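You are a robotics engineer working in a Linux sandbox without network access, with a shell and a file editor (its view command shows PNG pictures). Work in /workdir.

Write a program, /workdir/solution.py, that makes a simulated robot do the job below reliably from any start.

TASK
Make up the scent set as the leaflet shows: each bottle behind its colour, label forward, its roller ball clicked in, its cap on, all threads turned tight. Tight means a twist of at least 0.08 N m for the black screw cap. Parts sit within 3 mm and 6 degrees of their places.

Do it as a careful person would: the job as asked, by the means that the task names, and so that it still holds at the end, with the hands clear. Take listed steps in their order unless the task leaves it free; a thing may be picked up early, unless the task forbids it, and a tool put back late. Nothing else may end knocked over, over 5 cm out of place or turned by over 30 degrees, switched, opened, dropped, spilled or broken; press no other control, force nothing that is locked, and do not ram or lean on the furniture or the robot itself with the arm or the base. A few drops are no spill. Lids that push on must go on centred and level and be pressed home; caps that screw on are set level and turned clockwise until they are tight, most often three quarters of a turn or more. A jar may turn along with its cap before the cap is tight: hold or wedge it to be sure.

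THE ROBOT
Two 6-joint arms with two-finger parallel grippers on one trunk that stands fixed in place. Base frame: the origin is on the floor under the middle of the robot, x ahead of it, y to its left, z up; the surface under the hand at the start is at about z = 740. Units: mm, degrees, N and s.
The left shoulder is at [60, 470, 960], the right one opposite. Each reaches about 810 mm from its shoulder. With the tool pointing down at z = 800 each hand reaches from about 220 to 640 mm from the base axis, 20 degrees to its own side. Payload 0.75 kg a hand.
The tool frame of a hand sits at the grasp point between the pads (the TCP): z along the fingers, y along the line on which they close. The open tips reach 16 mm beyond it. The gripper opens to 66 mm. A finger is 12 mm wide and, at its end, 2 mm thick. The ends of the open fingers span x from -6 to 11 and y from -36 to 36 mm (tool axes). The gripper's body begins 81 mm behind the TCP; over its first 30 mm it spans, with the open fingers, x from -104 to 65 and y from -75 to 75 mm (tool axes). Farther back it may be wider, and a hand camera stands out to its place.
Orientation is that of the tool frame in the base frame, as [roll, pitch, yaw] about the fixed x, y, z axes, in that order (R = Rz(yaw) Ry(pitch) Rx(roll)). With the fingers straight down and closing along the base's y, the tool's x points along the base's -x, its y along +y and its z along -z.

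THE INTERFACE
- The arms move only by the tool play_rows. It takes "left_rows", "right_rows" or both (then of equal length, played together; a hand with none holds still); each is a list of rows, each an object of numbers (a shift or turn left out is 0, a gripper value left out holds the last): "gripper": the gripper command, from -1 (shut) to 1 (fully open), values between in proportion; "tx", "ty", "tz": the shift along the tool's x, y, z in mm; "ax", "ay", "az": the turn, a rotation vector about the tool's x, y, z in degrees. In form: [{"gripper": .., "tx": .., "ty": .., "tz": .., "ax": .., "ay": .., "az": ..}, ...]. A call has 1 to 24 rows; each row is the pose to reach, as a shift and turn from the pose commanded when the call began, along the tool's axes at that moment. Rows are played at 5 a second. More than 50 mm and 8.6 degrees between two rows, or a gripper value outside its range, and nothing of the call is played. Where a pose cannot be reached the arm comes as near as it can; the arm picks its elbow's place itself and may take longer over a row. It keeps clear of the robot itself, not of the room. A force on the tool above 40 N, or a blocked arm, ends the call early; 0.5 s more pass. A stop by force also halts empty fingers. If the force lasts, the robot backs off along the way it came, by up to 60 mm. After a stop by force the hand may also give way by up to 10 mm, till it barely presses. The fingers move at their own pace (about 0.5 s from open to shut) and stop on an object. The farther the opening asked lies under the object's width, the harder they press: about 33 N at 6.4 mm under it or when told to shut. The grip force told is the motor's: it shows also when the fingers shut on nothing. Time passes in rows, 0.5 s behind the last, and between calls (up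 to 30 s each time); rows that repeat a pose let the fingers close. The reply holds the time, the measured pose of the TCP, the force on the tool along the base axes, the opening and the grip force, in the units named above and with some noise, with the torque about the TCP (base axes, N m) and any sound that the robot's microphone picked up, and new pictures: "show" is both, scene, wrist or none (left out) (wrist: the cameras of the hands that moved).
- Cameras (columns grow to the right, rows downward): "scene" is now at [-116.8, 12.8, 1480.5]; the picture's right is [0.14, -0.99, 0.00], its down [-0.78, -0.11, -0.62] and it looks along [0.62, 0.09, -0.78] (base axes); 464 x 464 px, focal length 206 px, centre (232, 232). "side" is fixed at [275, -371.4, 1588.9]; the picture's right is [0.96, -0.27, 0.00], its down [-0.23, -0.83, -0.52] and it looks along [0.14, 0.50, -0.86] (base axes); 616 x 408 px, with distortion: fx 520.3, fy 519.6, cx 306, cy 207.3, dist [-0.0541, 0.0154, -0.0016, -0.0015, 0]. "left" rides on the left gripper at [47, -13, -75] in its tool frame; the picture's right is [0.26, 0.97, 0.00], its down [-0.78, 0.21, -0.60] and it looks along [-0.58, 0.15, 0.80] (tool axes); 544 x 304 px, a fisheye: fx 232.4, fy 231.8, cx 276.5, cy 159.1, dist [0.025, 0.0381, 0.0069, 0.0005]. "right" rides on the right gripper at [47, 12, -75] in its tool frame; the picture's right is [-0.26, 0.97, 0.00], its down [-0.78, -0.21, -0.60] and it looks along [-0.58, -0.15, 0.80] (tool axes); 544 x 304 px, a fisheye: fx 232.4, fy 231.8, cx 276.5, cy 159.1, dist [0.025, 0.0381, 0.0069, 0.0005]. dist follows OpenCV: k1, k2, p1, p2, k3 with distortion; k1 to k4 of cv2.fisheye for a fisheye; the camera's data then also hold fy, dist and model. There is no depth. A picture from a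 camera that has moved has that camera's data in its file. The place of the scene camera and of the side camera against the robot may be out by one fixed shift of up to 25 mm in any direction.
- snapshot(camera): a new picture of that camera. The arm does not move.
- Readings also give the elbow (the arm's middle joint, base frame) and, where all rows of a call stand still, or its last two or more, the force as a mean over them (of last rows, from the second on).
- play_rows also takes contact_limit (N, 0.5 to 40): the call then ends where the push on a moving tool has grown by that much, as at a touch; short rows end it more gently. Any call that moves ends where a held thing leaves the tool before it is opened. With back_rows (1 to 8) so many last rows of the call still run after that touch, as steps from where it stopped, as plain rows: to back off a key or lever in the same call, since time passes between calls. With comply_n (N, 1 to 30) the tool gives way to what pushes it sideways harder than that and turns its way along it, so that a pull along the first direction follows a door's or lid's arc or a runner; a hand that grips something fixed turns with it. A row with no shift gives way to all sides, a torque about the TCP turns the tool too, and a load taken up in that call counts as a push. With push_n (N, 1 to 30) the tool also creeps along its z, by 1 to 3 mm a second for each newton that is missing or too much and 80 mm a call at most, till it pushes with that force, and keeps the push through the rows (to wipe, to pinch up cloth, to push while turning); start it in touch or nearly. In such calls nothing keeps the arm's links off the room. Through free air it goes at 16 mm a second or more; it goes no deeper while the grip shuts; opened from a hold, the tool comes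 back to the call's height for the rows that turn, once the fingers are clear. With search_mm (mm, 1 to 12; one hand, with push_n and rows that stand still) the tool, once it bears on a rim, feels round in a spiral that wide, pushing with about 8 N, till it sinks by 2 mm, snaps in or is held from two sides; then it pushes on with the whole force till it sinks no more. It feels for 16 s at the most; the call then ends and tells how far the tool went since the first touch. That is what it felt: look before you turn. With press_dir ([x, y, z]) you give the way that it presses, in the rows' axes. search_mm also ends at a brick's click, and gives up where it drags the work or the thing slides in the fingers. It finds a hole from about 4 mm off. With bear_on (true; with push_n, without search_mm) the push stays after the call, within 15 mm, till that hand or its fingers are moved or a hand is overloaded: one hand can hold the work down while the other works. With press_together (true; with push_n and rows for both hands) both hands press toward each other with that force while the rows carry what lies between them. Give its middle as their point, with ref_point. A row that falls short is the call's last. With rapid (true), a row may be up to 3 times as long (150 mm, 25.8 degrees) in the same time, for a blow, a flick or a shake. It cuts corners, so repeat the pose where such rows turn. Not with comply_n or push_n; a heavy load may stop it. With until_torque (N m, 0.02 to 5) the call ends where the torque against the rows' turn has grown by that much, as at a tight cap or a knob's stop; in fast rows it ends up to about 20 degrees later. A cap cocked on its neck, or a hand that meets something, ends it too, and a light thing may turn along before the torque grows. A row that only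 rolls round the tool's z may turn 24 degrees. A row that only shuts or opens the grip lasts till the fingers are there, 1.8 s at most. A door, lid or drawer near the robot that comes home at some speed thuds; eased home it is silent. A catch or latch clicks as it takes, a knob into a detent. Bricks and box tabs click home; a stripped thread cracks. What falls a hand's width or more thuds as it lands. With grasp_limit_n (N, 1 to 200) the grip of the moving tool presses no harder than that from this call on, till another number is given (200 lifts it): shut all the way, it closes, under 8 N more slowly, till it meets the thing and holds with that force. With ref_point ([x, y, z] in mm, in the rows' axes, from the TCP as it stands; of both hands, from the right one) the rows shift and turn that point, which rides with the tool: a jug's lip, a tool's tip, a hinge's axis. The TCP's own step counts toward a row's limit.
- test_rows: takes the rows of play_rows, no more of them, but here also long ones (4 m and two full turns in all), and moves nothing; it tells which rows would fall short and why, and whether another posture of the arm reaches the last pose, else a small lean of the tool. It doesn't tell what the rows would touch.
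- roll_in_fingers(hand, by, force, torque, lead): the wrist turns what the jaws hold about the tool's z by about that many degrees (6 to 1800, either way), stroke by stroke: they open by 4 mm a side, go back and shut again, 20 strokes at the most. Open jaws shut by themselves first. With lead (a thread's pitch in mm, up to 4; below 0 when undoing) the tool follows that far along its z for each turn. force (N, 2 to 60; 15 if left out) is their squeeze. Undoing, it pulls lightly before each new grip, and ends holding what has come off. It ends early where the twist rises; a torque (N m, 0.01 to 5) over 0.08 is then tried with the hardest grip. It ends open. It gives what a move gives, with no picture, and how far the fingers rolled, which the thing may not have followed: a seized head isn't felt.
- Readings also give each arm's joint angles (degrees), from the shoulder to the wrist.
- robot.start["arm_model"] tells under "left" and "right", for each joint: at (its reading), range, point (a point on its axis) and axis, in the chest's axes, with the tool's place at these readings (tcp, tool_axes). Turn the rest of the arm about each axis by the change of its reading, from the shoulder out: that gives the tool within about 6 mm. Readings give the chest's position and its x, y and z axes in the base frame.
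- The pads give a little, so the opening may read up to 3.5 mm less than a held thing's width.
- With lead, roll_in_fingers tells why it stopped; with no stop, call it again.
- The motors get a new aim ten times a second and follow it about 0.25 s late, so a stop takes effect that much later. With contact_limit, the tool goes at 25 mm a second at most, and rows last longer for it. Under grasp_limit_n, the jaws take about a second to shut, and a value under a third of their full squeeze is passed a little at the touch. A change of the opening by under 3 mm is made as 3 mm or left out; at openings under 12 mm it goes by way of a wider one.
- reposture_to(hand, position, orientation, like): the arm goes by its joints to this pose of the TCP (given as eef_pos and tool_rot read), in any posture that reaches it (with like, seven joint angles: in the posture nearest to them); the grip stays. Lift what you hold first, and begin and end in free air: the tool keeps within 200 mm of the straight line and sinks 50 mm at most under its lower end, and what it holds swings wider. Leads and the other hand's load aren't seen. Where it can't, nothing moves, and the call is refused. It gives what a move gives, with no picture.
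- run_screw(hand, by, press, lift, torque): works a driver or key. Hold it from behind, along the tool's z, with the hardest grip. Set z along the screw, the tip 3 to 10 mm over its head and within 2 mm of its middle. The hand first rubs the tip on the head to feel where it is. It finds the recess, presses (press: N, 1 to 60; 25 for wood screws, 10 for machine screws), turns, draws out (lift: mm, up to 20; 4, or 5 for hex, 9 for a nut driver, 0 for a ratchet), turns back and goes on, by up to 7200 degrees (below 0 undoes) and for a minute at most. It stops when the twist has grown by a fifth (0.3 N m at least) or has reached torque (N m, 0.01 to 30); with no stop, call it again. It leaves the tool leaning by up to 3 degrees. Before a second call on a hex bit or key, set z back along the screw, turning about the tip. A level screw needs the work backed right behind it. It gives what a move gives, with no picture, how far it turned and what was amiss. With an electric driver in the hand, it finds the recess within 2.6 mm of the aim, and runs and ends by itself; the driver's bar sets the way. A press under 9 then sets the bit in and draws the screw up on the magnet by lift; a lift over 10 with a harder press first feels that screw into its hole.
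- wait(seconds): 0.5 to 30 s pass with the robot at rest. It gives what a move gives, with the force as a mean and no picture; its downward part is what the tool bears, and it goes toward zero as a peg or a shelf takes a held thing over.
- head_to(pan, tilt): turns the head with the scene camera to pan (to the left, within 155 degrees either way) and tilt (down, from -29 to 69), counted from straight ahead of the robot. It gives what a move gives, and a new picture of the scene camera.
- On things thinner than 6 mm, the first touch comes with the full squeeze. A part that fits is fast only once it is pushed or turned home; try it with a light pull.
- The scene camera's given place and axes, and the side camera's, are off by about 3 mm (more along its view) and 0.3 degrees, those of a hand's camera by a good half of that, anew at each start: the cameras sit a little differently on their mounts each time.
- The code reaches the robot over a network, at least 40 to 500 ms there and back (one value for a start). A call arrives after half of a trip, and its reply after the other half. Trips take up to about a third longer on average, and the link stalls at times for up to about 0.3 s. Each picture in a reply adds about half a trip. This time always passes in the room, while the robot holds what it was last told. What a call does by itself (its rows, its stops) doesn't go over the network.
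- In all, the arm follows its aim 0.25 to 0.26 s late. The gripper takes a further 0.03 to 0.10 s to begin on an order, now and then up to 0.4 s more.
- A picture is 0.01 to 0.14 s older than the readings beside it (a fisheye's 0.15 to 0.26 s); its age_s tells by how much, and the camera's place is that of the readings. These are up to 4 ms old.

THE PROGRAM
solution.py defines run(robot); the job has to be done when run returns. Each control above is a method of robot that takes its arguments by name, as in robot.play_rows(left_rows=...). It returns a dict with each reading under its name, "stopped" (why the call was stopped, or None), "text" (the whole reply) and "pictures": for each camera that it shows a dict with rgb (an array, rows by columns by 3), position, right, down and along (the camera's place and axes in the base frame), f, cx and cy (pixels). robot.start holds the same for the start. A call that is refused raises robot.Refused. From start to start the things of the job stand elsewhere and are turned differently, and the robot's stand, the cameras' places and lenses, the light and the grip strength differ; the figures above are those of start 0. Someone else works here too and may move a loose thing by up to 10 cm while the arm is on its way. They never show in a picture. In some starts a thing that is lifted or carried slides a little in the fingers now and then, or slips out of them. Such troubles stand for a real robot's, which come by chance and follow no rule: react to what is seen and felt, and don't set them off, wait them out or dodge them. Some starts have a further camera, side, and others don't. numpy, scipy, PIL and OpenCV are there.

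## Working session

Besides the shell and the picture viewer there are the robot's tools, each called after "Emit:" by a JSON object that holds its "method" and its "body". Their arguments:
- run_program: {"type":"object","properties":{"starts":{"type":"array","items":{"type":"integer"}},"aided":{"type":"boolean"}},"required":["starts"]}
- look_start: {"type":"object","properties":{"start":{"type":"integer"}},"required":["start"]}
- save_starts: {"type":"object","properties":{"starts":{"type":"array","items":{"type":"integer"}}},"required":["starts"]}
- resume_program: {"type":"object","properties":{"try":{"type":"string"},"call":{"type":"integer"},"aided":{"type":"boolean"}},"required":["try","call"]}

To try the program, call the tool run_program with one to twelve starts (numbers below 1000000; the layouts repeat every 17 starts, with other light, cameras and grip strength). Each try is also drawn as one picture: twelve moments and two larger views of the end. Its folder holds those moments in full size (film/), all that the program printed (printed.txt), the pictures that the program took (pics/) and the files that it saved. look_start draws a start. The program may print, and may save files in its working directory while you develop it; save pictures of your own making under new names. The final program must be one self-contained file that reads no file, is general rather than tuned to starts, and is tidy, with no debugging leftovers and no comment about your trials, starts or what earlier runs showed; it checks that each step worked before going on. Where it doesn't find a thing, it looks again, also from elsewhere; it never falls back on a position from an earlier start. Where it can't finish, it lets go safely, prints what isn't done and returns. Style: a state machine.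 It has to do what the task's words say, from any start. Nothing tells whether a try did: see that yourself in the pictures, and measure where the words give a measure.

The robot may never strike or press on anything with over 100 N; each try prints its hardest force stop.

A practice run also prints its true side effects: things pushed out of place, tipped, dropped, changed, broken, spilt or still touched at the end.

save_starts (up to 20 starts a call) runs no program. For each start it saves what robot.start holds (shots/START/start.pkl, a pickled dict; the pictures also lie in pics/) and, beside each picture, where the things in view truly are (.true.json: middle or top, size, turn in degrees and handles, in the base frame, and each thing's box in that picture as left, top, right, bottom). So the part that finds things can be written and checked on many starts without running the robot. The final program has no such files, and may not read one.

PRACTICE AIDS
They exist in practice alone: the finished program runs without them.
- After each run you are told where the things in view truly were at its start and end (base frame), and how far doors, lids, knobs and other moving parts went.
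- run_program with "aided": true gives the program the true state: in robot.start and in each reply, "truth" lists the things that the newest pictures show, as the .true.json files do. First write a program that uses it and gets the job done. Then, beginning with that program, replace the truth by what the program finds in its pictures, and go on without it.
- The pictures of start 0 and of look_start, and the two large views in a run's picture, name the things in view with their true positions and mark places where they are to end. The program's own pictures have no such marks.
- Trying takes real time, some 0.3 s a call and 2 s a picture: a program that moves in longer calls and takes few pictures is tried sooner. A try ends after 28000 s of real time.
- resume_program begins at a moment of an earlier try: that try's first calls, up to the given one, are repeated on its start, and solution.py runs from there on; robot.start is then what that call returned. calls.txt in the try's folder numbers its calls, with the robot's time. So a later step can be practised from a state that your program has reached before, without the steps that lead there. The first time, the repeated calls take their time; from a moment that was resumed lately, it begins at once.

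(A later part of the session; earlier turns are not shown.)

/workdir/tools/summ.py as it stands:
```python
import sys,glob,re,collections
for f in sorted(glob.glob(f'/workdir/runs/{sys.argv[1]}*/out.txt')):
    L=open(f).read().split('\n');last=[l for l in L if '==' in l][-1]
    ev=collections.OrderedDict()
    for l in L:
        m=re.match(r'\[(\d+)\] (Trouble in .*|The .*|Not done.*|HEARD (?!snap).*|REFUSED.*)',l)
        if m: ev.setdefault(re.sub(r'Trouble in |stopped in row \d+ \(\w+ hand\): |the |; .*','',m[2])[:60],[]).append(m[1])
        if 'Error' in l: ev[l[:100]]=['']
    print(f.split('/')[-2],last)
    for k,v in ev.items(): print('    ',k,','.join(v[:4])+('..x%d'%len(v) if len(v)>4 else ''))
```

Emit:
{"method": "run_program", "body": {"starts": [246,243,339,360,357,367,316,332,328,346,372,308], "aided": true}}

```text
start 246: the program ran to its end; ended at 1156 s after 636 calls; force stops 0; side effects: none; picture: runs/043_start246/film.png
truly, at the start (base frame, mm): marble tester block middle [445.0, 128.0, 769.0], turned -163.0 degrees; pink scent bottle middle [419.0, 330.0, 790.0], turned -93.0 degrees; green scent bottle middle [514.0, 242.0, 790.0], turned 88.0 degrees; purple scent bottle middle [425.0, 255.0, 790.0], turned -77.0 degrees; orange scent bottle middle [489.0, 345.0, 790.0], turned -26.0 degrees; roller ball middle [432.0, -100.0, 768.0], turned -86.0 degrees; black screw cap middle [428.0, -166.0, 769.0], turned -86.0 degrees; roller ball middle [475.0, -97.0, 768.0], turned -86.0 degrees; black screw cap middle [478.0, -174.0, 769.0], turned -86.0 degrees; roller ball middle [519.0, -94.0, 768.0], turned -86.0 degrees; black screw cap middle [527.0, -158.0, 769.0], turned -86.0 degrees; roller ball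 middle [563.0, -90.0, 768.0], turned -86.0 degrees; black screw cap middle [578.0, -166.0, 769.0], turned -86.0 degrees; blue work board middle [484.0, 84.0, 752.0], turned -86.0 degrees; scent set leaflet middle [694.0, 73.0, 873.0], turned -85.0 degrees; towel middle [629.0, 533.0, 766.0], its own corners [[642.0, 441.0, 743.0], [691.0, 532.0, 743.0], [673.0, 649.0, 743.0], [582.0, 451.0, 773.0]], 20% lying open
truly, at the end (base frame, mm): marble tester block middle [263.0, -22.0, 757.0], turned -97.0 degrees; pink scent bottle middle [282.0, 59.0, 787.0], turned -100.0 degrees; green scent bottle middle [275.0, 4.0, 787.0], turned -99.0 degrees; purple scent bottle middle [268.0, -51.0, 787.0], turned -100.0 degrees; orange scent bottle middle [262.0, -105.0, 787.0], turned -100.0 degrees; roller ball middle [282.0, 59.0, 829.0], turned 5.0 degrees; black screw cap middle [282.0, 59.0, 829.0], turned 129.0 degrees; roller ball middle [275.0, 4.0, 829.0], turned 41.0 degrees; black screw cap middle [275.0, 4.0, 829.0], turned 158.0 degrees; roller ball middle [268.0, -51.0, 829.0], turned 158.0 degrees; black screw cap middle [268.0, -51.0, 829.0], turned 130.0 degrees; roller ball middle [262.0, -105.0, 829.0], turned 143.0 degrees; black screw cap middle [262.0, -105.0, 829.0], turned 173.0 degrees; towel middle [629.0, 533.0, 766.0], its own corners [[642.0, 441.0, 743.0], [691.0, 532.0, 743.0], [673.0, 649.0, 743.0], [582.0, 451.0, 773.0]], 20% lying open

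start 243: the program ran to its end; ended at 1108 s after 532 calls; force stops 0; side effects: none; picture: runs/043_start243/film.png
truly, at the start (base frame, mm): marble tester block middle [419.0, 76.0, 770.0], turned -112.0 degrees; pink scent bottle middle [433.0, 325.0, 790.0], turned -95.0 degrees; green scent bottle middle [516.0, 249.0, 790.0], turned 27.0 degrees; purple scent bottle middle [436.0, 250.0, 790.0], turned -79.0 degrees; orange scent bottle middle [517.0, 347.0, 790.0], turned -115.0 degrees; roller ball middle [428.0, -106.0, 768.0], turned -88.0 degrees; black screw cap middle [422.0, -171.0, 769.0], turned -88.0 degrees; roller ball middle [472.0, -104.0, 768.0], turned -88.0 degrees; black screw cap middle [472.0, -181.0, 769.0], turned -88.0 degrees; roller ball middle [516.0, -102.0, 768.0], turned -88.0 degrees; black screw cap middle [522.0, -167.0, 769.0], turned -88.0 degrees; roller ball middle [560.0, -101.0, 768.0], turned -88.0 degrees; black screw cap middle [572.0, -177.0, 769.0], turned -88.0 degrees; blue work board middle [487.0, 77.0, 752.0], turned -88.0 degrees
truly, at the end (base frame, mm): marble tester block middle [265.0, -19.0, 757.0], turned -98.0 degrees; pink scent bottle middle [285.0, 62.0, 787.0], turned -100.0 degrees; green scent bottle middle [278.0, 7.0, 787.0], turned -100.0 degrees; purple scent bottle middle [270.0, -47.0, 787.0], turned -100.0 degrees; orange scent bottle middle [263.0, -102.0, 787.0], turned -100.0 degrees; roller ball middle [285.0, 62.0, 829.0], turned 6.0 degrees; black screw cap middle [285.0, 62.0, 829.0], turned 142.0 degrees; roller ball middle [278.0, 7.0, 829.0], turned 38.0 degrees; black screw cap middle [278.0, 7.0, 829.0], turned 156.0 degrees; roller ball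 middle [270.0, -47.0, 829.0], turned 157.0 degrees; black screw cap middle [270.0, -47.0, 829.0], turned 146.0 degrees; roller ball middle [263.0, -102.0, 829.0], turned 141.0 degrees; black screw cap middle [263.0, -102.0, 829.0], turned -24.0 degrees; towel middle [650.0, 519.0, 766.0], its own corners [[659.0, 427.0, 743.0], [712.0, 516.0, 743.0], [698.0, 634.0, 743.0], [600.0, 440.0, 773.0]], 20% lying open

start 339: the program ran to its end; ended at 1001 s after 641 calls; force stops 0; side effects: none; picture: runs/043_start339/film.png
truly, at the start (base frame, mm): marble tester block middle [432.0, 160.0, 769.0], turned -121.0 degrees; pink scent bottle middle [468.0, 393.0, 790.0], turned -98.0 degrees; green scent bottle middle [561.0, 304.0, 790.0], turned 115.0 degrees; purple scent bottle middle [467.0, 318.0, 790.0], turned -82.0 degrees; orange scent bottle middle [558.0, 391.0, 790.0], turned -95.0 degrees; roller ball middle [438.0, -37.0, 768.0], turned -91.0 degrees; black screw cap middle [427.0, -101.0, 769.0], turned -91.0 degrees; roller ball middle [482.0, -38.0, 768.0], turned -91.0 degrees; black screw cap middle [477.0, -115.0, 769.0], turned -91.0 degrees; roller ball middle [526.0, -39.0, 768.0], turned -91.0 degrees; black screw cap middle [527.0, -104.0, 769.0], turned -91.0 degrees; roller ball middle [570.0, -40.0, 768.0], turned -91.0 degrees; black screw cap middle [577.0, -117.0, 769.0], turned -91.0 degrees; blue work board middle [508.0, 142.0, 752.0], turned -91.0 degrees
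truly, at the end (base frame, mm): marble tester block middle [263.0, -24.0, 757.0], turned -88.0 degrees; pink scent bottle middle [270.0, 59.0, 787.0], turned -91.0 degrees; green scent bottle middle [271.0, 4.0, 787.0], turned -90.0 degrees; purple scent bottle middle [273.0, -51.0, 787.0], turned -90.0 degrees; orange scent bottle middle [274.0, -106.0, 787.0], turned -91.0 degrees; roller ball middle [270.0, 59.0, 829.0], turned -1.0 degrees; black screw cap middle [270.0, 59.0, 829.0], turned 148.0 degrees; roller ball middle [271.0, 4.0, 829.0], turned 13.0 degrees; black screw cap middle [271.0, 4.0, 829.0], turned 132.0 degrees; roller ball middle [273.0, -51.0, 829.0], turned 56.0 degrees; black screw cap middle [274.0, -106.0, 829.0], turned -126.0 degrees; roller ball middle [274.0, -106.0, 829.0], turned 125.0 degrees; black screw cap middle [273.0, -51.0, 829.0], turned 146.0 degrees; blue work board middle [508.0, 142.0, 752.0], turned -91.0 degrees

start 360: the program ran to its end; ended at 1795 s after 919 calls; force stops 1, the hardest at 364 N; side effects: scent lavender on the floor; scent cap2 on the floor; picture: runs/043_start360/film.png
truly, at the start (base frame, mm): marble tester block middle [453.0, 154.0, 769.0], turned -143.0 degrees; pink scent bottle middle [426.0, 367.0, 790.0], turned 53.0 degrees; green scent bottle middle [522.0, 305.0, 790.0], turned 70.0 degrees; purple scent bottle middle [444.0, 307.0, 790.0], turned -79.0 degrees; orange scent bottle middle [532.0, 385.0, 790.0], turned -92.0 degrees; roller ball middle [434.0, -49.0, 768.0], turned -88.0 degrees; black screw cap middle [426.0, -114.0, 769.0], turned -88.0 degrees; roller ball middle [478.0, -47.0, 768.0], turned -88.0 degrees; black screw cap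 middle [477.0, -124.0, 769.0], turned -88.0 degrees; roller ball middle [522.0, -46.0, 768.0], turned -88.0 degrees; black screw cap middle [526.0, -111.0, 769.0], turned -88.0 degrees; roller ball middle [566.0, -45.0, 768.0], turned -88.0 degrees; black screw cap middle [577.0, -121.0, 769.0], turned -88.0 degrees; blue work board middle [494.0, 133.0, 752.0], turned -88.0 degrees; scent set leaflet middle [709.0, 114.0, 873.0], turned -89.0 degrees
truly, at the end (base frame, mm): marble tester block middle [351.0, -41.0, 757.0], turned -62.0 degrees; pink scent bottle middle [320.0, 35.0, 787.0], turned -62.0 degrees; green scent bottle middle [347.0, -13.0, 787.0], turned -62.0 degrees; purple scent bottle middle [-740.0, -64.0, 14.0], turned -145.0 degrees; orange scent bottle middle [398.0, -110.0, 787.0], turned -62.0 degrees; roller ball middle [320.0, 35.0, 829.0], turned 31.0 degrees; black screw cap middle [320.0, 35.0, 829.0], turned 165.0 degrees; roller ball middle [347.0, -13.0, 829.0], turned 45.0 degrees; black screw cap middle [347.0, -13.0, 829.0], turned 150.0 degrees; roller ball middle [553.0, 84.0, 761.0], turned 127.0 degrees; black screw cap middle [-737.0, -2062.0, 13.0], turned -154.0 degrees; roller ball middle [398.0, -110.0, 829.0], turned 165.0 degrees; black screw cap middle [370.0, -63.0, 766.0], turned 106.0 degrees; towel middle [661.0, 575.0, 766.0], its own corners [[669.0, 482.0, 743.0], [723.0, 571.0, 743.0], [710.0, 688.0, 743.0], [610.0, 495.0, 773.0]], 20% lying open; blue work board middle [508.0, 136.0, 752.0], turned -85.0 degrees

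start 357: the program ran to its end; ended at 1166 s after 613 calls; force stops 0; side effects: none; picture: runs/043_start357/film.png
truly, at the start (base frame, mm): marble tester block middle [440.0, 109.0, 769.0], turned 13.0 degrees; pink scent bottle middle [420.0, 325.0, 790.0], turned -96.0 degrees; green scent bottle middle [500.0, 266.0, 790.0], turned 153.0 degrees; purple scent bottle middle [405.0, 269.0, 790.0], turned 75.0 degrees; orange scent bottle middle [510.0, 327.0, 790.0], turned -93.0 degrees; roller ball middle [408.0, -105.0, 768.0], turned -89.0 degrees; black screw cap middle [401.0, -170.0, 769.0], turned -89.0 degrees; roller ball middle [452.0, -104.0, 768.0], turned -89.0 degrees; black screw cap middle [451.0, -181.0, 769.0], turned -89.0 degrees; roller ball middle [496.0, -103.0, 768.0], turned -89.0 degrees; black screw cap middle [501.0, -168.0, 769.0], turned -89.0 degrees; roller ball middle [540.0, -102.0, 768.0], turned -89.0 degrees; black screw cap middle [551.0, -179.0, 769.0], turned -89.0 degrees; blue work board middle [470.0, 76.0, 752.0], turned -89.0 degrees
truly, at the end (base frame, mm): marble tester block middle [274.0, -17.0, 757.0], turned 88.0 degrees; pink scent bottle middle [261.0, -99.0, 787.0], turned 85.0 degrees; green scent bottle middle [264.0, -44.0, 787.0], turned 85.0 degrees; purple scent bottle middle [266.0, 11.0, 787.0], turned 85.0 degrees; orange scent bottle middle [269.0, 66.0, 787.0], turned 85.0 degrees; roller ball middle [261.0, -99.0, 829.0], turned -19.0 degrees; black screw cap middle [261.0, -99.0, 829.0], turned 161.0 degrees; roller ball middle [264.0, -44.0, 829.0], turned 177.0 degrees; black screw cap middle [264.0, -44.0, 829.0], turned 160.0 degrees; roller ball middle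 [266.0, 11.0, 829.0], turned -93.0 degrees; black screw cap middle [269.0, 66.0, 829.0], turned 115.0 degrees; roller ball middle [269.0, 66.0, 829.0], turned -4.0 degrees; black screw cap middle [266.0, 11.0, 829.0], turned 177.0 degrees; towel middle [640.0, 516.0, 766.0], its own corners [[648.0, 424.0, 743.0], [702.0, 512.0, 743.0], [690.0, 630.0, 743.0], [588.0, 437.0, 773.0]], 20% lying open; yellow t-shirt middle [702.0, -384.0, 778.0], its own corners (two of the hem, then the upper outer ends) [[784.0, -374.0, 745.0], [713.0, -387.0, 745.0], [656.0, -282.0, 745.0], [761.0, -457.0, 745.0]], the middle of its top edge [617.0, -362.0, 747.0], 20% lying open

start 367: the program ran to its end; ended at 935 s after 557 calls; force stops 0; side effects: none; picture: runs/043_start367/film.png
truly, at the start (base frame, mm): marble tester block middle [469.0, 46.0, 769.0], turned -163.0 degrees; pink scent bottle middle [471.0, 305.0, 790.0], turned -100.0 degrees; green scent bottle middle [538.0, 225.0, 790.0], turned -162.0 degrees; purple scent bottle middle [467.0, 230.0, 790.0], turned -84.0 degrees; orange scent bottle middle [544.0, 319.0, 790.0], turned -75.0 degrees; roller ball middle [425.0, -123.0, 768.0], turned -93.0 degrees; black screw cap middle [412.0, -187.0, 769.0], turned -93.0 degrees; roller ball middle [469.0, -125.0, 768.0], turned -93.0 degrees; black screw cap middle [462.0, -202.0, 769.0], turned -93.0 degrees; roller ball middle [513.0, -128.0, 768.0], turned -93.0 degrees; black screw cap middle [520.0, -204.0, 765.0], turned -153.0 degrees; roller ball middle [557.0, -131.0, 768.0], turned -93.0 degrees; black screw cap middle [562.0, -208.0, 769.0], turned -93.0 degrees; blue work board middle [502.0, 53.0, 752.0], turned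 -93.0 degrees; scent set leaflet middle [722.0, 34.0, 873.0], turned -94.0 degrees
truly, at the end (base frame, mm): marble tester block middle [266.0, -21.0, 757.0], turned -94.0 degrees; pink scent bottle middle [281.0, 60.0, 787.0], turned -96.0 degrees; green scent bottle middle [277.0, 5.0, 787.0], turned -96.0 degrees; purple scent bottle middle [273.0, -50.0, 787.0], turned -96.0 degrees; orange scent bottle middle [270.0, -104.0, 787.0], turned -97.0 degrees; roller ball middle [281.0, 60.0, 829.0], turned -175.0 degrees; black screw cap middle [277.0, 5.0, 829.0], turned -174.0 degrees; roller ball middle [277.0, 5.0, 829.0], turned 65.0 degrees; black screw cap middle [273.0, -50.0, 829.0], turned 140.0 degrees; roller ball middle [273.0, -50.0, 829.0], turned 169.0 degrees; black screw cap middle [281.0, 60.0, 829.0], turned 132.0 degrees; roller ball middle [270.0, -104.0, 829.0], turned 155.0 degrees; black screw cap middle [270.0, -104.0, 829.0], turned -14.0 degrees; yellow t-shirt middle [695.0, -424.0, 778.0], its own corners (two of the hem, then the upper outer ends) [[778.0, -421.0, 745.0], [706.0, -429.0, 745.0], [658.0, -319.0, 745.0], [749.0, -502.0, 745.0]], the middle of its top edge [612.0, -395.0, 747.0], 20% lying open; white washing tub middle [700.0, -414.0, 775.0], turned 87.0 degrees; towel middle [706.0, 478.0, 766.0], its own corners [[707.0, 385.0, 743.0], [768.0, 469.0, 743.0], [765.0, 587.0, 743.0], [649.0, 403.0, 773.0]], 20% lying open

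start 316: the program ran to its end; ended at 1021 s after 589 calls; force stops 0; side effects: none; picture: runs/043_start316/film.png
truly, at the start (base frame, mm): marble tester block middle [469.0, 46.0, 769.0], turned -163.0 degrees; pink scent bottle middle [471.0, 305.0, 790.0], turned -100.0 degrees; green scent bottle middle [538.0, 225.0, 790.0], turned -162.0 degrees; purple scent bottle middle [467.0, 230.0, 790.0], turned -84.0 degrees; orange scent bottle middle [544.0, 319.0, 790.0], turned -75.0 degrees; roller ball middle [425.0, -123.0, 768.0], turned -93.0 degrees; black screw cap middle [412.0, -187.0, 769.0], turned -93.0 degrees; roller ball middle [469.0, -126.0, 768.0], turned -93.0 degrees; black screw cap middle [462.0, -202.0, 769.0], turned -93.0 degrees; roller ball middle [513.0, -128.0, 768.0], turned -93.0 degrees; black screw cap middle [520.0, -205.0, 765.0], turned -153.0 degrees; roller ball middle [557.0, -131.0, 768.0], turned -93.0 degrees; black screw cap middle [561.0, -208.0, 769.0], turned -93.0 degrees; blue work board middle [502.0, 53.0, 752.0], turned -93.0 degrees
truly, at the end (base frame, mm): marble tester block middle [277.0, -18.0, 757.0], turned -94.0 degrees; pink scent bottle middle [292.0, 64.0, 787.0], turned -96.0 degrees; green scent bottle middle [288.0, 9.0, 787.0], turned -97.0 degrees; purple scent bottle middle [283.0, -46.0, 787.0], turned -97.0 degrees; orange scent bottle middle [279.0, -100.0, 787.0], turned -97.0 degrees; roller ball middle [292.0, 64.0, 829.0], turned -174.0 degrees; black screw cap middle [288.0, 9.0, 829.0], turned -172.0 degrees; roller ball middle [288.0, 9.0, 829.0], turned 38.0 degrees; black screw cap middle [283.0, -46.0, 829.0], turned 137.0 degrees; roller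 ball middle [283.0, -46.0, 829.0], turned 169.0 degrees; black screw cap middle [292.0, 64.0, 829.0], turned 142.0 degrees; roller ball middle [279.0, -100.0, 829.0], turned 153.0 degrees; black screw cap middle [279.0, -100.0, 829.0], turned -12.0 degrees; yellow t-shirt middle [695.0, -425.0, 778.0], its own corners (two of the hem, then the upper outer ends) [[778.0, -421.0, 745.0], [706.0, -429.0, 745.0], [657.0, -320.0, 745.0], [749.0, -502.0, 745.0]], the middle of its top edge [612.0, -395.0, 747.0], 20% lying open; white washing tub middle [700.0, -415.0, 775.0], turned 87.0 degrees; towel middle [706.0, 478.0, 766.0], its own corners [[707.0, 385.0, 743.0], [768.0, 469.0, 743.0], [765.0, 587.0, 743.0], [649.0, 403.0, 773.0]], 20% lying open

start 332: the program ran to its end; ended at 950 s after 564 calls; force stops 0; side effects: none; picture: runs/043_start332/film.png
truly, at the start (base frame, mm): marble tester block middle [422.0, 7.0, 769.0], turned -5.0 degrees; pink scent bottle middle [381.0, 345.0, 790.0], turned -91.0 degrees; green scent bottle middle [478.0, 280.0, 790.0], turned -79.0 degrees; purple scent bottle middle [389.0, 271.0, 790.0], turned -75.0 degrees; orange scent bottle middle [469.0, 370.0, 790.0], turned -116.0 degrees; roller ball middle [403.0, -85.0, 768.0], turned -84.0 degrees; black screw cap middle [383.0, -155.0, 765.0], turned -171.0 degrees; roller ball middle [447.0, -80.0, 768.0], turned -84.0 degrees; black screw cap middle [452.0, -157.0, 769.0], turned -84.0 degrees; roller ball middle [491.0, -76.0, 768.0], turned -84.0 degrees; black screw cap middle [501.0, -140.0, 769.0], turned -84.0 degrees; roller ball middle [535.0, -71.0, 768.0], turned -84.0 degrees; black screw cap middle [551.0, -147.0, 769.0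], turned -84.0 degrees; blue work board middle [451.0, 101.0, 752.0], turned -84.0 degrees; scent set leaflet middle [691.0, 106.0, 873.0], turned -81.0 degrees; yellow t-shirt middle [718.0, -340.0, 778.0], its own corners (two of the hem, then the upper outer ends) [[799.0, -323.0, 745.0], [729.0, -342.0, 745.0], [664.0, -242.0, 745.0], [783.0, -407.0, 745.0]], the middle of its top edge [631.0, -324.0, 747.0], 20% lying open
truly, at the end (base frame, mm): marble tester block middle [275.0, -13.0, 757.0], turned 79.0 degrees; pink scent bottle middle [251.0, -93.0, 787.0], turned 77.0 degrees; green scent bottle middle [261.0, -39.0, 787.0], turned 77.0 degrees; purple scent bottle middle [271.0, 15.0, 787.0], turned 77.0 degrees; orange scent bottle middle [281.0, 70.0, 787.0], turned 77.0 degrees; roller ball middle [251.0, -93.0, 829.0], turned 171.0 degrees; black screw cap middle [251.0, -93.0, 829.0], turned -148.0 degrees; roller ball middle [261.0, -39.0, 829.0], turned 159.0 degrees; black screw cap middle [261.0, -39.0, 829.0], turned 156.0 degrees; roller ball middle [271.0, 15.0, 829.0], turned -114.0 degrees; black screw cap middle [271.0, 15.0, 829.0], turned 144.0 degrees; roller ball middle [281.0, 70.0, 829.0], turned -17.0 degrees; black screw cap middle [281.0, 70.0, 829.0], turned 159.0 degrees; towel middle [586.0, 553.0, 766.0], its own corners [[601.0, 461.0, 743.0], [648.0, 554.0, 743.0], [627.0, 670.0, 743.0], [541.0, 470.0, 773.0]], 20% lying open; blue work board middle [451.0, 101.0, 752.0], turned -84.0 degrees

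start 328: the program ran to its end; ended at 1005 s after 625 calls; force stops 0; side effects: none; picture: runs/043_start328/film.png
truly, at the start (base frame, mm): marble tester block middle [419.0, 76.0, 770.0], turned -112.0 degrees; pink scent bottle middle [433.0, 325.0, 790.0], turned -95.0 degrees; green scent bottle middle [516.0, 249.0, 790.0], turned 27.0 degrees; purple scent bottle middle [436.0, 250.0, 790.0], turned -79.0 degrees; orange scent bottle middle [517.0, 347.0, 790.0], turned -115.0 degrees; roller ball middle [428.0, -106.0, 768.0], turned -88.0 degrees; black screw cap middle [422.0, -171.0, 769.0], turned -88.0 degrees; roller ball middle [472.0, -104.0, 768.0], turned -88.0 degrees; black screw cap middle [472.0, -181.0, 769.0], turned -88.0 degrees; roller ball middle [516.0, -102.0, 768.0], turned -88.0 degrees; black screw cap middle [522.0, -167.0, 769.0], turned -88.0 degrees; roller ball middle [560.0, -101.0, 768.0], turned -88.0 degrees; black screw cap middle [572.0, -177.0, 769.0], turned -88.0 degrees; blue work board middle [487.0, 77.0, 752.0], turned -88.0 degrees
truly, at the end (base frame, mm): marble tester block middle [253.0, -26.0, 757.0], turned -91.0 degrees; pink scent bottle middle [264.0, 56.0, 787.0], turned -93.0 degrees; green scent bottle middle [263.0, 1.0, 787.0], turned -92.0 degrees; purple scent bottle middle [261.0, -53.0, 787.0], turned -91.0 degrees; orange scent bottle middle [261.0, -108.0, 787.0], turned -94.0 degrees; roller ball middle [264.0, 56.0, 829.0], turned 28.0 degrees; black screw cap middle [264.0, 56.0, 829.0], turned 149.0 degrees; roller ball middle [263.0, 1.0, 829.0], turned 46.0 degrees; black screw cap middle [263.0, 1.0, 829.0], turned 165.0 degrees; roller ball middle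 [261.0, -53.0, 829.0], turned 149.0 degrees; black screw cap middle [261.0, -53.0, 829.0], turned 138.0 degrees; roller ball middle [261.0, -108.0, 829.0], turned 103.0 degrees; black screw cap middle [261.0, -108.0, 829.0], turned -17.0 degrees; towel middle [650.0, 519.0, 766.0], its own corners [[659.0, 427.0, 743.0], [712.0, 516.0, 743.0], [698.0, 634.0, 743.0], [600.0, 440.0, 773.0]], 20% lying open

start 346: the program ran to its end; ended at 1725 s after 851 calls; force stops 0; side effects: scent cap1 on the floor; picture: runs/043_start346/film.png
truly, at the start (base frame, mm): marble tester block middle [462.0, 129.0, 770.0], turned 72.0 degrees; pink scent bottle middle [407.0, 361.0, 790.0], turned -91.0 degrees; green scent bottle middle [504.0, 297.0, 790.0], turned -79.0 degrees; purple scent bottle middle [415.0, 287.0, 790.0], turned -75.0 degrees; orange scent bottle middle [496.0, 371.0, 790.0], turned -88.0 degrees; roller ball middle [432.0, -68.0, 768.0], turned -84.0 degrees; black screw cap middle [431.0, -153.0, 765.0], turned -122.0 degrees; roller ball middle [476.0, -64.0, 768.0], turned -84.0 degrees; black screw cap middle [484.0, -159.0, 765.0], turned 80.0 degrees; roller ball middle [520.0, -59.0, 768.0], turned -84.0 degrees; black screw cap middle [530.0, -123.0, 769.0], turned -84.0 degrees; roller ball middle [564.0, -54.0, 768.0], turned -84.0 degrees; black screw cap middle [581.0, -130.0, 769.0], turned -84.0 degrees; blue work board middle [479.0, 118.0, 752.0], turned -84.0 degrees; scent set leaflet middle [706.0, 162.0, 873.0], turned -89.0 degrees
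truly, at the end (base frame, mm): marble tester block middle [275.0, -21.0, 757.0], turned 93.0 degrees; pink scent bottle middle [271.0, -104.0, 787.0], turned 95.0 degrees; green scent bottle middle [254.0, -185.0, 754.0], turned -91.0 degrees; purple scent bottle middle [264.0, 6.0, 787.0], turned 93.0 degrees; orange scent bottle middle [261.0, 61.0, 787.0], turned 93.0 degrees; roller ball middle [271.0, -104.0, 829.0], turned 165.0 degrees; black screw cap middle [271.0, -104.0, 829.0], turned -113.0 degrees; roller ball middle [254.0, -227.0, 754.0], turned 179.0 degrees; black screw cap middle [711.0, -2189.0, 13.0], turned -174.0 degrees; roller ball middle [264.0, 6.0, 829.0], turned -112.0 degrees; black screw cap middle [267.0, -47.0, 779.0], turned -28.0 degrees; roller ball middle [261.0, 61.0, 829.0], turned -4.0 degrees; black screw cap middle [170.0, -126.0, 753.0], turned -43.0 degrees; blue work board middle [477.0, 117.0, 752.0], turned -84.0 degrees; towel middle [610.0, 571.0, 766.0], its own corners [[626.0, 479.0, 743.0], [672.0, 572.0, 743.0], [650.0, 688.0, 743.0], [566.0, 488.0, 773.0]], 20% lying open; scent set leaflet middle [706.0, 162.0, 873.0], turned -89.0 degrees

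start 372: the program ran to its end; ended at 1048 s after 598 calls; force stops 0; side effects: none; picture: runs/043_start372/film.png
truly, at the start (base frame, mm): marble tester block middle [365.0, 122.0, 768.0], turned -59.0 degrees; pink scent bottle middle [394.0, 374.0, 790.0], turned -91.0 degrees; green scent bottle middle [492.0, 310.0, 790.0], turned -79.0 degrees; purple scent bottle middle [402.0, 299.0, 790.0], turned -75.0 degrees; orange scent bottle middle [483.0, 384.0, 790.0], turned -88.0 degrees; roller ball middle [421.0, -56.0, 768.0], turned -84.0 degrees; black screw cap middle [419.0, -121.0, 769.0], turned -84.0 degrees; roller ball middle [465.0, -51.0, 768.0], turned -84.0 degrees; black screw cap middle [470.0, -128.0, 769.0], turned -84.0 degrees; roller ball middle [509.0, -46.0, 768.0], turned -84.0 degrees; black screw cap middle [519.0, -110.0, 769.0], turned -84.0 degrees; roller ball middle [552.0, -41.0, 768.0], turned -84.0 degrees; black screw cap middle [586.0, -134.0, 765.0], turned -105.0 degrees; blue work board middle [467.0, 131.0, 752.0], turned -84.0 degrees; scent set leaflet middle [686.0, 182.0, 873.0], turned -85.0 degrees
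truly, at the end (base frame, mm): marble tester block middle [263.0, -24.0, 757.0], turned -87.0 degrees; pink scent bottle middle [268.0, 59.0, 787.0], turned -90.0 degrees; green scent bottle middle [270.0, 4.0, 787.0], turned -89.0 degrees; purple scent bottle middle [273.0, -51.0, 787.0], turned -89.0 degrees; orange scent bottle middle [276.0, -106.0, 787.0], turned -89.0 degrees; roller ball middle [268.0, 59.0, 829.0], turned 14.0 degrees; black screw cap middle [270.0, 4.0, 829.0], turned -173.0 degrees; roller ball middle [270.0, 4.0, 829.0], turned 19.0 degrees; black screw cap middle [273.0, -51.0, 829.0], turned 171.0 degrees; roller ball middle [273.0, -51.0, 829.0], turned 57.0 degrees; black screw cap middle [276.0, -106.0, 829.0], turned 131.0 degrees; roller ball middle [276.0, -106.0, 829.0], turned 158.0 degrees; black screw cap middle [268.0, 59.0, 829.0], turned 100.0 degrees; towel middle [596.0, 584.0, 766.0], its own corners [[612.0, 493.0, 743.0], [658.0, 586.0, 743.0], [636.0, 702.0, 743.0], [552.0, 501.0, 773.0]], 20% lying open; blue work board middle [466.0, 131.0, 752.0], turned -84.0 degrees

start 308: the program ran to its end; ended at 1024 s after 676 calls; force stops 0; side effects: none; picture: runs/043_start308/film.png
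truly, at the start (base frame, mm): marble tester block middle [500.0, 104.0, 769.0], turned -15.0 degrees; pink scent bottle middle [490.0, 292.0, 790.0], turned -96.0 degrees; green scent bottle middle [582.0, 219.0, 790.0], turned -84.0 degrees; purple scent bottle middle [493.0, 230.0, 790.0], turned -119.0 degrees; orange scent bottle middle [580.0, 294.0, 790.0], turned -93.0 degrees; roller ball middle [478.0, -138.0, 768.0], turned -89.0 degrees; black screw cap middle [470.0, -203.0, 769.0], turned -89.0 degrees; roller ball middle [522.0, -137.0, 768.0], turned -89.0 degrees; black screw cap middle [520.0, -214.0, 769.0], turned -89.0 degrees; roller ball middle [566.0, -137.0, 768.0], turned -89.0 degrees; black screw cap middle [570.0, -201.0, 769.0], turned -89.0 degrees; roller ball middle [610.0, -136.0, 768.0], turned -89.0 degrees; black screw cap middle [620.0, -212.0, 769.0], turned -89.0 degrees; blue work board middle [540.0, 43.0, 752.0], turned -89.0 degrees
truly, at the end (base frame, mm): marble tester block middle [272.0, -26.0, 757.0], turned -87.0 degrees; pink scent bottle middle [277.0, 57.0, 787.0], turned -90.0 degrees; green scent bottle middle [280.0, 2.0, 787.0], turned -89.0 degrees; purple scent bottle middle [283.0, -53.0, 787.0], turned -89.0 degrees; orange scent bottle middle [286.0, -108.0, 787.0], turned -90.0 degrees; roller ball middle [277.0, 57.0, 829.0], turned 16.0 degrees; black screw cap middle [277.0, 57.0, 829.0], turned 137.0 degrees; roller ball middle [280.0, 2.0, 829.0], turned 34.0 degrees; black screw cap middle [280.0, 2.0, 829.0], turned 167.0 degrees; roller ball middle [283.0, -53.0, 829.0], turned 167.0 degrees; black screw cap middle [283.0, -53.0, 829.0], turned 137.0 degrees; roller ball middle [286.0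, -108.0, 829.0], turned 135.0 degrees; black screw cap middle [286.0, -108.0, 829.0], turned 167.0 degrees; towel middle [711.0, 483.0, 766.0], its own corners [[719.0, 390.0, 743.0], [773.0, 478.0, 743.0], [762.0, 596.0, 743.0], [660.0, 404.0, 773.0]], 20% lying open
```

```bash
cd /workdir && python3 tools/summ.py 043 2>&1 | cut -c1-260 | head -70; cat tools/o.sh
```

```text
043_start243 [531] == finish orange t=1102 real 2365 cpu 30
043_start246 [635] == finish orange t=1151 real 2503 cpu 33
     click_roller: right arm fell short: held thing left tool 317
     insert: cap does not go into its place 443
043_start308 [675] == finish orange t=1019 real 2373 cpu 31
     insert: roller ball does not go into its place 266,287,335,383
043_start316 [587] == finish orange t=1014 real 2196 cpu 35
     screw_cap: right arm fell short: held thing left tool 568
043_start328 [624] == finish orange t=999 real 2247 cpu 34
     insert: roller ball does not go into its place 316,333,354
043_start332 [562] == finish orange t=942 real 2101 cpu 33
     The block was not drawn all way: left arm fell short: out of 81
     insert: cap does not go into its place 380
043_start339 [640] == finish orange t=996 real 2241 cpu 33
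     insert: cap does not go into its place 471,488,509
043_start346 [775] == find green t=1533 real 2827 cpu 92
     HEARD thud, thud, thud, thud 447
     insert: right arm fell short: held thing left tool 447
     The cap is not where it was. 477,546,640
     find: no cap is to be seen 720,774,851
043_start357 [610] == finish orange t=1158 real 2616 cpu 30
     insert: cap does not go into its place 433,454,472
043_start360 [862] == find purple t=1642 real 3028 cpu 103
     fetch: left arm fell short: held thing left tool 135
     The purple bottle is not where it was. 138
     insert: roller ball does not go into its place 272
     insert: cap does not go into its place 516
     HEARD pop, thud, thud, thud, thud 527
     insert: right arm fell short: force on tool passed its limit 527
     HEARD thud, thud, thud, thud 528,529,530
     The cap is not where it was. 530,729
     insert: block is not where it was 618
     slide_block: no grip on block is within reach 702,703,704,705..x7
     find: no cap is to be seen 812,919
     find: right arm fell short: out of reach 861
043_start367 [556] == finish orange t=930 real 2031 cpu 32
043_start372 [597] == finish orange t=1043 real 2250 cpu 38
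#!/bin/bash
# o.sh RUN_START FROM TO
awk -F'[][]' -v a=$2 -v b=$3 '$2>=a && $2<=b' /workdir/runs/$1/out.txt | sed -E 's/ +/ /g; s/ real .*//; s/stopped in row//; s/; the commanded.*//' | cut -c1-${4:-130}
```

```bash
cd /workdir && cat parts/65_hand.py
```

```text
# ---------------------------------------------------------------- handling

def likeliest_opening(misses):
    """How far off its believed place an opening is most likely to be met, given the offsets at which it was missed."""
    x, y = np.meshgrid(*[np.arange(-5, 5.1, 0.25)] * 2)
    belief = (1 + (x * x + y * y) / 4) ** -3
    for miss in misses:
        belief *= 1 - 0.9 * np.exp(-(np.hypot(x - miss[0], y - miss[1]) / 0.9) ** 4)
    best = np.argmax(cv2.GaussianBlur(belief, (0, 0), 3))
    return np.array([x.flat[best], y.flat[best], 0])


class Hand:
    """An arm with its camera and with the part that it holds."""

    def __init__(self, arm, planner):
        self.arm, self.planner, self.bench = arm, planner, planner.bench
        self.held, self.in_hand, self.held_width = None, None, 0.0  # the part, its pose in the tool's axes and the opening
        self.misses, self.drift = [], np.zeros(3)  # where the held part has met the rim of its place, and how far off the aim
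        self.parked = False

    def look(self):
        return View(self.arm.robot.snapshot(camera=self.arm.side)["pictures"][self.arm.side], self.arm)

    def go(self, path, opening=None, learn=True):
        """Follows a joint path."""
        self.parked = False
        self.arm.follow(path, opening, learn=learn)
        if self.held and not self.holds():
            raise Trouble(f"the {self.held.kind.name} has slipped in the fingers")

    def move(self, goal, step=40.0, opening=None):
        self.go(self.arm.line(goal, step), opening)

    def travel(self, goal, opening=None):
        """Goes to a pose, over whatever stands in between."""
        if not self.arm.in_step:
            self.back_away()
            self.arm.get_in_step()
        body = hand_points(max(self.arm.width, opening or 0))
        if self.held:
            body = np.vstack([body] + self.held.kind.shape.corners(self.in_hand))
        up, across, down = self.planner.route(self.arm, goal, body, 25.0 if self.held else 42.0)
        if up:
            self.go(up)
        self.go(across, opening)
        if down:
            self.move(goal)

    def park(self):
        if not self.parked:
            self.travel(parking(self.arm))
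            self.parked = True

    def view_of(self, point, distance, heading, lean=0.0):
        """A view of a point from about this far beyond the fingers; None if the arm cannot get there."""
        goal = self.planner.viewpoint(self.arm, point, np.array([-0.15 * distance, 0, distance]), heading, lean)
        if goal is None:
            return None
        self.travel(goal, None if self.held else Arm.FULL_OPENING)
        return self.look()

    def heading_to(self, point):
        return heading_of(point - self.arm.shoulder)

    # holding

    @property
    def load(self):
        """The pose of the held part."""
        return self.arm.T @ self.in_hand

    @property
    def lean(self):
        return angle_between(self.arm.T[:3, 2], -Z)

    def holds(self):
        """Whether the fingers are as far apart as when they took the part."""
        return abs(self.arm.width - self.held_width) < 4

    def hold_by_top(self):
        """Allows for the held part having slid down until the fingers caught its thin top end."""
        kind = self.held.kind
        self.in_hand, self.held_width = backed(self.in_hand, 0.75 * (kind.height - kind.pinches[0])), self.arm.width

    def close_on(self, tool, width, clearance, height=2.5):
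        """Comes down along the tool's axis, centring the fingers before they pass the thing's top, and shuts them."""
        arm = self.arm
        self.move(backed(tool, clearance), step=15)
        arm.settle(backed(tool, clearance), PINCH, within=2.0, height=5.0)
        self.move(tool, step=9)
        arm.settle(tool, PINCH, within=1.2, height=height, tries=12)
        arm.rest(0)
        if not width - 6 < arm.width < width + 2.5:
            raise Trouble(f"the fingers closed to {arm.width:.0f} mm on a thing of {width:.0f} mm")

    def take(self, part, grip):
        """Grips a part that has just been seen."""
        kind = part.kind
        self.close_on(part.T @ grip, kind.width_in(grip), kind.height - kind.pinches[0] + 10, 1.5 if kind is ROLLER else 2.5)
        in_hand = inverse(self.arm.T) @ part.T
        self.held, self.held_width, self.misses, self.drift = part, self.arm.width, [], np.zeros(3)
        self.in_hand = shifted(in_hand, -Y * apply(in_hand, apply(grip, PINCH))[1])

    def see_held(self, view):
        """Measures how the part sits between the fingers, where it may have slid or swivelled. Returns how well it fits."""
        shape, sights = self.held.kind.shape.outlined_by("any"), [(view.in_hand(), view.free)]
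        T, score = shape.fit(self.in_hand, sights, [1.5, 0.4, 0.7, 1, 2, 1.5], (4, 2, 2), PINCH)
        down, kept = -self.arm.T[2, :3], score
        changes = [(3, 0), (6, 0)] * (self.held.kind is not ROLLER) + [(0, -10), (0, 10)] * bool(self.misses)
        for slide, swivel in changes if score < 0.75 else ():
            guess = nudged(pose(PINCH), np.r_[slide * down, Y * swivel]) @ pose(-PINCH) @ self.in_hand
            other, agreement = shape.fit(guess, sights, [1.0, 0.4, 0.7 + slide / 3, 1, 2 + abs(swivel) / 2, 1.5], (8, 4, 2, 2), PINCH)
            if agreement > max(score, kept + 0.2, 0.75):
                T, score = other, agreement
        print("  held", round(kept, 2), round(score, 2), twist_between(self.in_hand, T))
        self.in_hand = T
        return score

    def release(self):
        """Opens the fingers a little and backs away. A held part keeps the pose in which it was left."""
        arm = self.arm
        if self.held:
            self.held.T, self.held = self.load, None
        if arm.opening < FINGER_GAP:
            arm.rest()
            arm.rest(arm.width + 2 * FINGER_GAP + 2)
        self.back_away()

    def back_away(self):
        arm = self.arm
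        for goal in (backed(arm.T, HOVER), shifted(arm.T, Z * 35)):
            if arm.within_range(arm.refine(goal, arm.q), slack=8) is not None:
                return self.move(goal, step=15)

    # putting in place

    def tool_for(self, target):
        """The tool pose that puts the held part at the target; a round part keeps the turn about its axis that it has."""
        if self.held.kind.round:
            target = pose(target[:3, 3], swing(self.load[:3, 2], target[:3, 2]) @ self.load[:3, :3])
        return target @ inverse(self.in_hand)

    def height_over(self, target):
        return self.load[2, 3] - target[2, 3]

    def sink(self, depth, rows=4):
        """Goes down by the shoulder alone, so that a part which meets a rim stays where it is."""
        self.go(list(np.linspace(self.arm.q, self.arm.dipped(self.arm.q, depth), rows + 1)[1:]), learn=False)

    def dip(self, target, depth, within):
        """Centres the held part a little over the target, and sinks it to a depth under it. Returns the height reached."""
        arm = self.arm

        def above():
            return arm.forward(arm.dipped(arm.line(self.tool_for(target))[-1], -5))

        self.move(above(), step=6)
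        self.see_held(self.look())
        arm.settle(above(), self.in_hand[:3, 3], within, height=2.0)
        self.sink(self.height_over(target) + depth)
        return self.height_over(target)

    def put_in(self, rim):
        """Dips the held part until it passes the rim of its place. Tells whether it did.

        The camera is unsure only of the part's distance. Each touch on the rim gives its height, and so that distance.
        """
        kind = self.held.kind
        for _ in range(4):
            aim = likeliest_opening(self.misses) - self.drift
            height = self.dip(shifted(rim, aim), kind.drop + 3, 0.8 if kind.round else 1.0)
            print("  dipped", self.load[:3, 3] - rim[:3, 3], aim, self.arm.push, round(self.lean))
            if height < -kind.drop / 2:
                return True
            ray = unit(self.in_hand[:3, 3] - self.arm.eye[:3, 3])
            self.in_hand = shifted(self.in_hand, ray * np.clip(height, -3, 3) / -(self.arm.T[2, :3] @ ray))
            self.misses.append(self.load[:3, 3] - rim[:3, 3])
            self.drift += (np.clip(self.misses[-1] - aim, -2, 2) - self.drift) * [0.35, 0.35, 0]
        return False

    def put_over(self, rim):
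        """Centres the held cap over the roller ball, and dips it until it passes the neck's rim. Tells whether it did."""
        self.move(shifted(self.tool_for(rim), Z * 20), step=10)
        self.arm.settle(shifted(self.tool_for(rim), Z * 20), self.in_hand[:3, 3], within=1.5, height=3.0)
        return self.put_in(rim)

    def touch(self, tool):
        """Sets the nearly shut fingers down at this pose, where their ends cup a ball."""
        self.move(backed(tool, 5), step=10, opening=4.0)
        self.arm.settle(self.arm.forward(self.arm.dipped(self.arm.line(tool)[-1], -5)), TIPS, within=1.0, height=2.0)
        self.sink(self.arm.p[2] - tool[2, 3])

    def press(self):
        """Presses straight down, harder by steps, until something snaps or gives, or the force is all that is allowed."""
        arm, start = self.arm, apply(self.arm.T, TIPS)
        self.sink(3, rows=1)
        for more in (6, 6, 5, 4, 3, 3, 2):
            print("  press", apply(arm.T, TIPS) - start, arm.push, arm.width, arm.sounds)
            if "snap" in arm.sounds or arm.push > 33 or norm(apply(arm.T, TIPS) - start) > 6:
                break
            arm.shift_command(arm.bias_for(-Z * more, self.load[:3, 3] if self.held else start))

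    def screw(self):
        """Turns the held cap clockwise under a light push, for one stroke of the wrist. Tells whether it came tight."""
        arm = self.arm

        def room():
            return STROKE / 2 - arm.clockwise @ arm.q

        self.sink(3, rows=1)
        while room() > 15 and not arm.shift_command(arm.clockwise * room(), until_torque=0.1):
            twists = [0.0]
            while room() > -10 and (len(twists) < 5 or max(twists[-3:]) > 0.65 * TIGHT):
                arm.shift_command(arm.clockwise * 3)
                twists.append(arm.twist)
                print("  twist", room(), twists[-1], arm.width)
                if np.mean(sorted(twists)[-2:]) > TIGHT:
                    return True
        return False

    def wind_back(self):
        self.arm.shift_command(-self.arm.clockwise * (STROKE / 2 + self.arm.clockwise @ self.arm.q), pace=23.0)

    def drag(self, grip, path):
        """Slides the block, which the fingers hold by a wall, along places (x, y, yaw)."""
        arm, poses = self.arm, self.bench.survey.poses
        metric, effort, index = np.array([1, 1, 60 * RAD]), 4.0, 0  # a turn counts as the way that the block's weight goes
        tilt = turn_of(poses["block"][:3, :3] @ rot(-Z * heading_of(poses["block"][:3, 0])))
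        held = inverse(arm.T) @ poses["block"]

        def place():
            block = arm.T @ held
            return np.r_[block[:2, 3], path[index][2] + wrap(heading_of(block[:3, 0]) - path[index][2])]

        try:
            for _ in range(3 * len(path)):
                now = place()
                while index < len(path) - 1 and norm((path[index] - now) * metric) < 18:
                    index += 1
                step = (path[index] - now) * metric
                if norm(step) < 12 or effort > 20 or arm.width < 15:
                    break
                way, block, site = unit(step), arm.T @ held, apply(inverse(held), PINCH)
                goal = now + way * min(norm(step), 25) / metric
                goal = pose([*goal[:2], 0], rot(tilt * (1 - index / len(path))) @ rot(Z * goal[2]))
                pinch = np.r_[apply(goal, site)[:2], max(apply(block, site)[2] - 1.5, TABLE_Z + BLOCK_HEIGHT + site[2] + 0.5)]
                pull = effort * way * min(1, norm(step) / 20)
                path_of_arm = arm.line(shifted(goal @ grip, pinch - apply(goal @ grip, PINCH)), 8)
                arm.follow(path_of_arm, bias=arm.bias_for([*pull[:2], 0], block[:3, 3], Z * pull[2] * 0.06), learn=False)
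                gone = (place() - now) * metric @ way
                effort = max(0.0, effort + np.clip((min(norm(step), 25) - gone) / 8, -3, 2))
                view = self.look()
                seen, score = BLOCK.fit(arm.T @ held, [(view, view.free)], [2, 2, 2, 4, 4, 3], (10, 5, 2, 2), apply(arm.T, PINCH))
                print("  drag", index, len(path), place(), block[2, 3], gone, effort, score, turn_of(arm.T @ inverse(seen @ grip)))
                if score > 0.6:
                    held = inverse(arm.T) @ seen
        finally:
            poses["block"] = arm.T @ held
```

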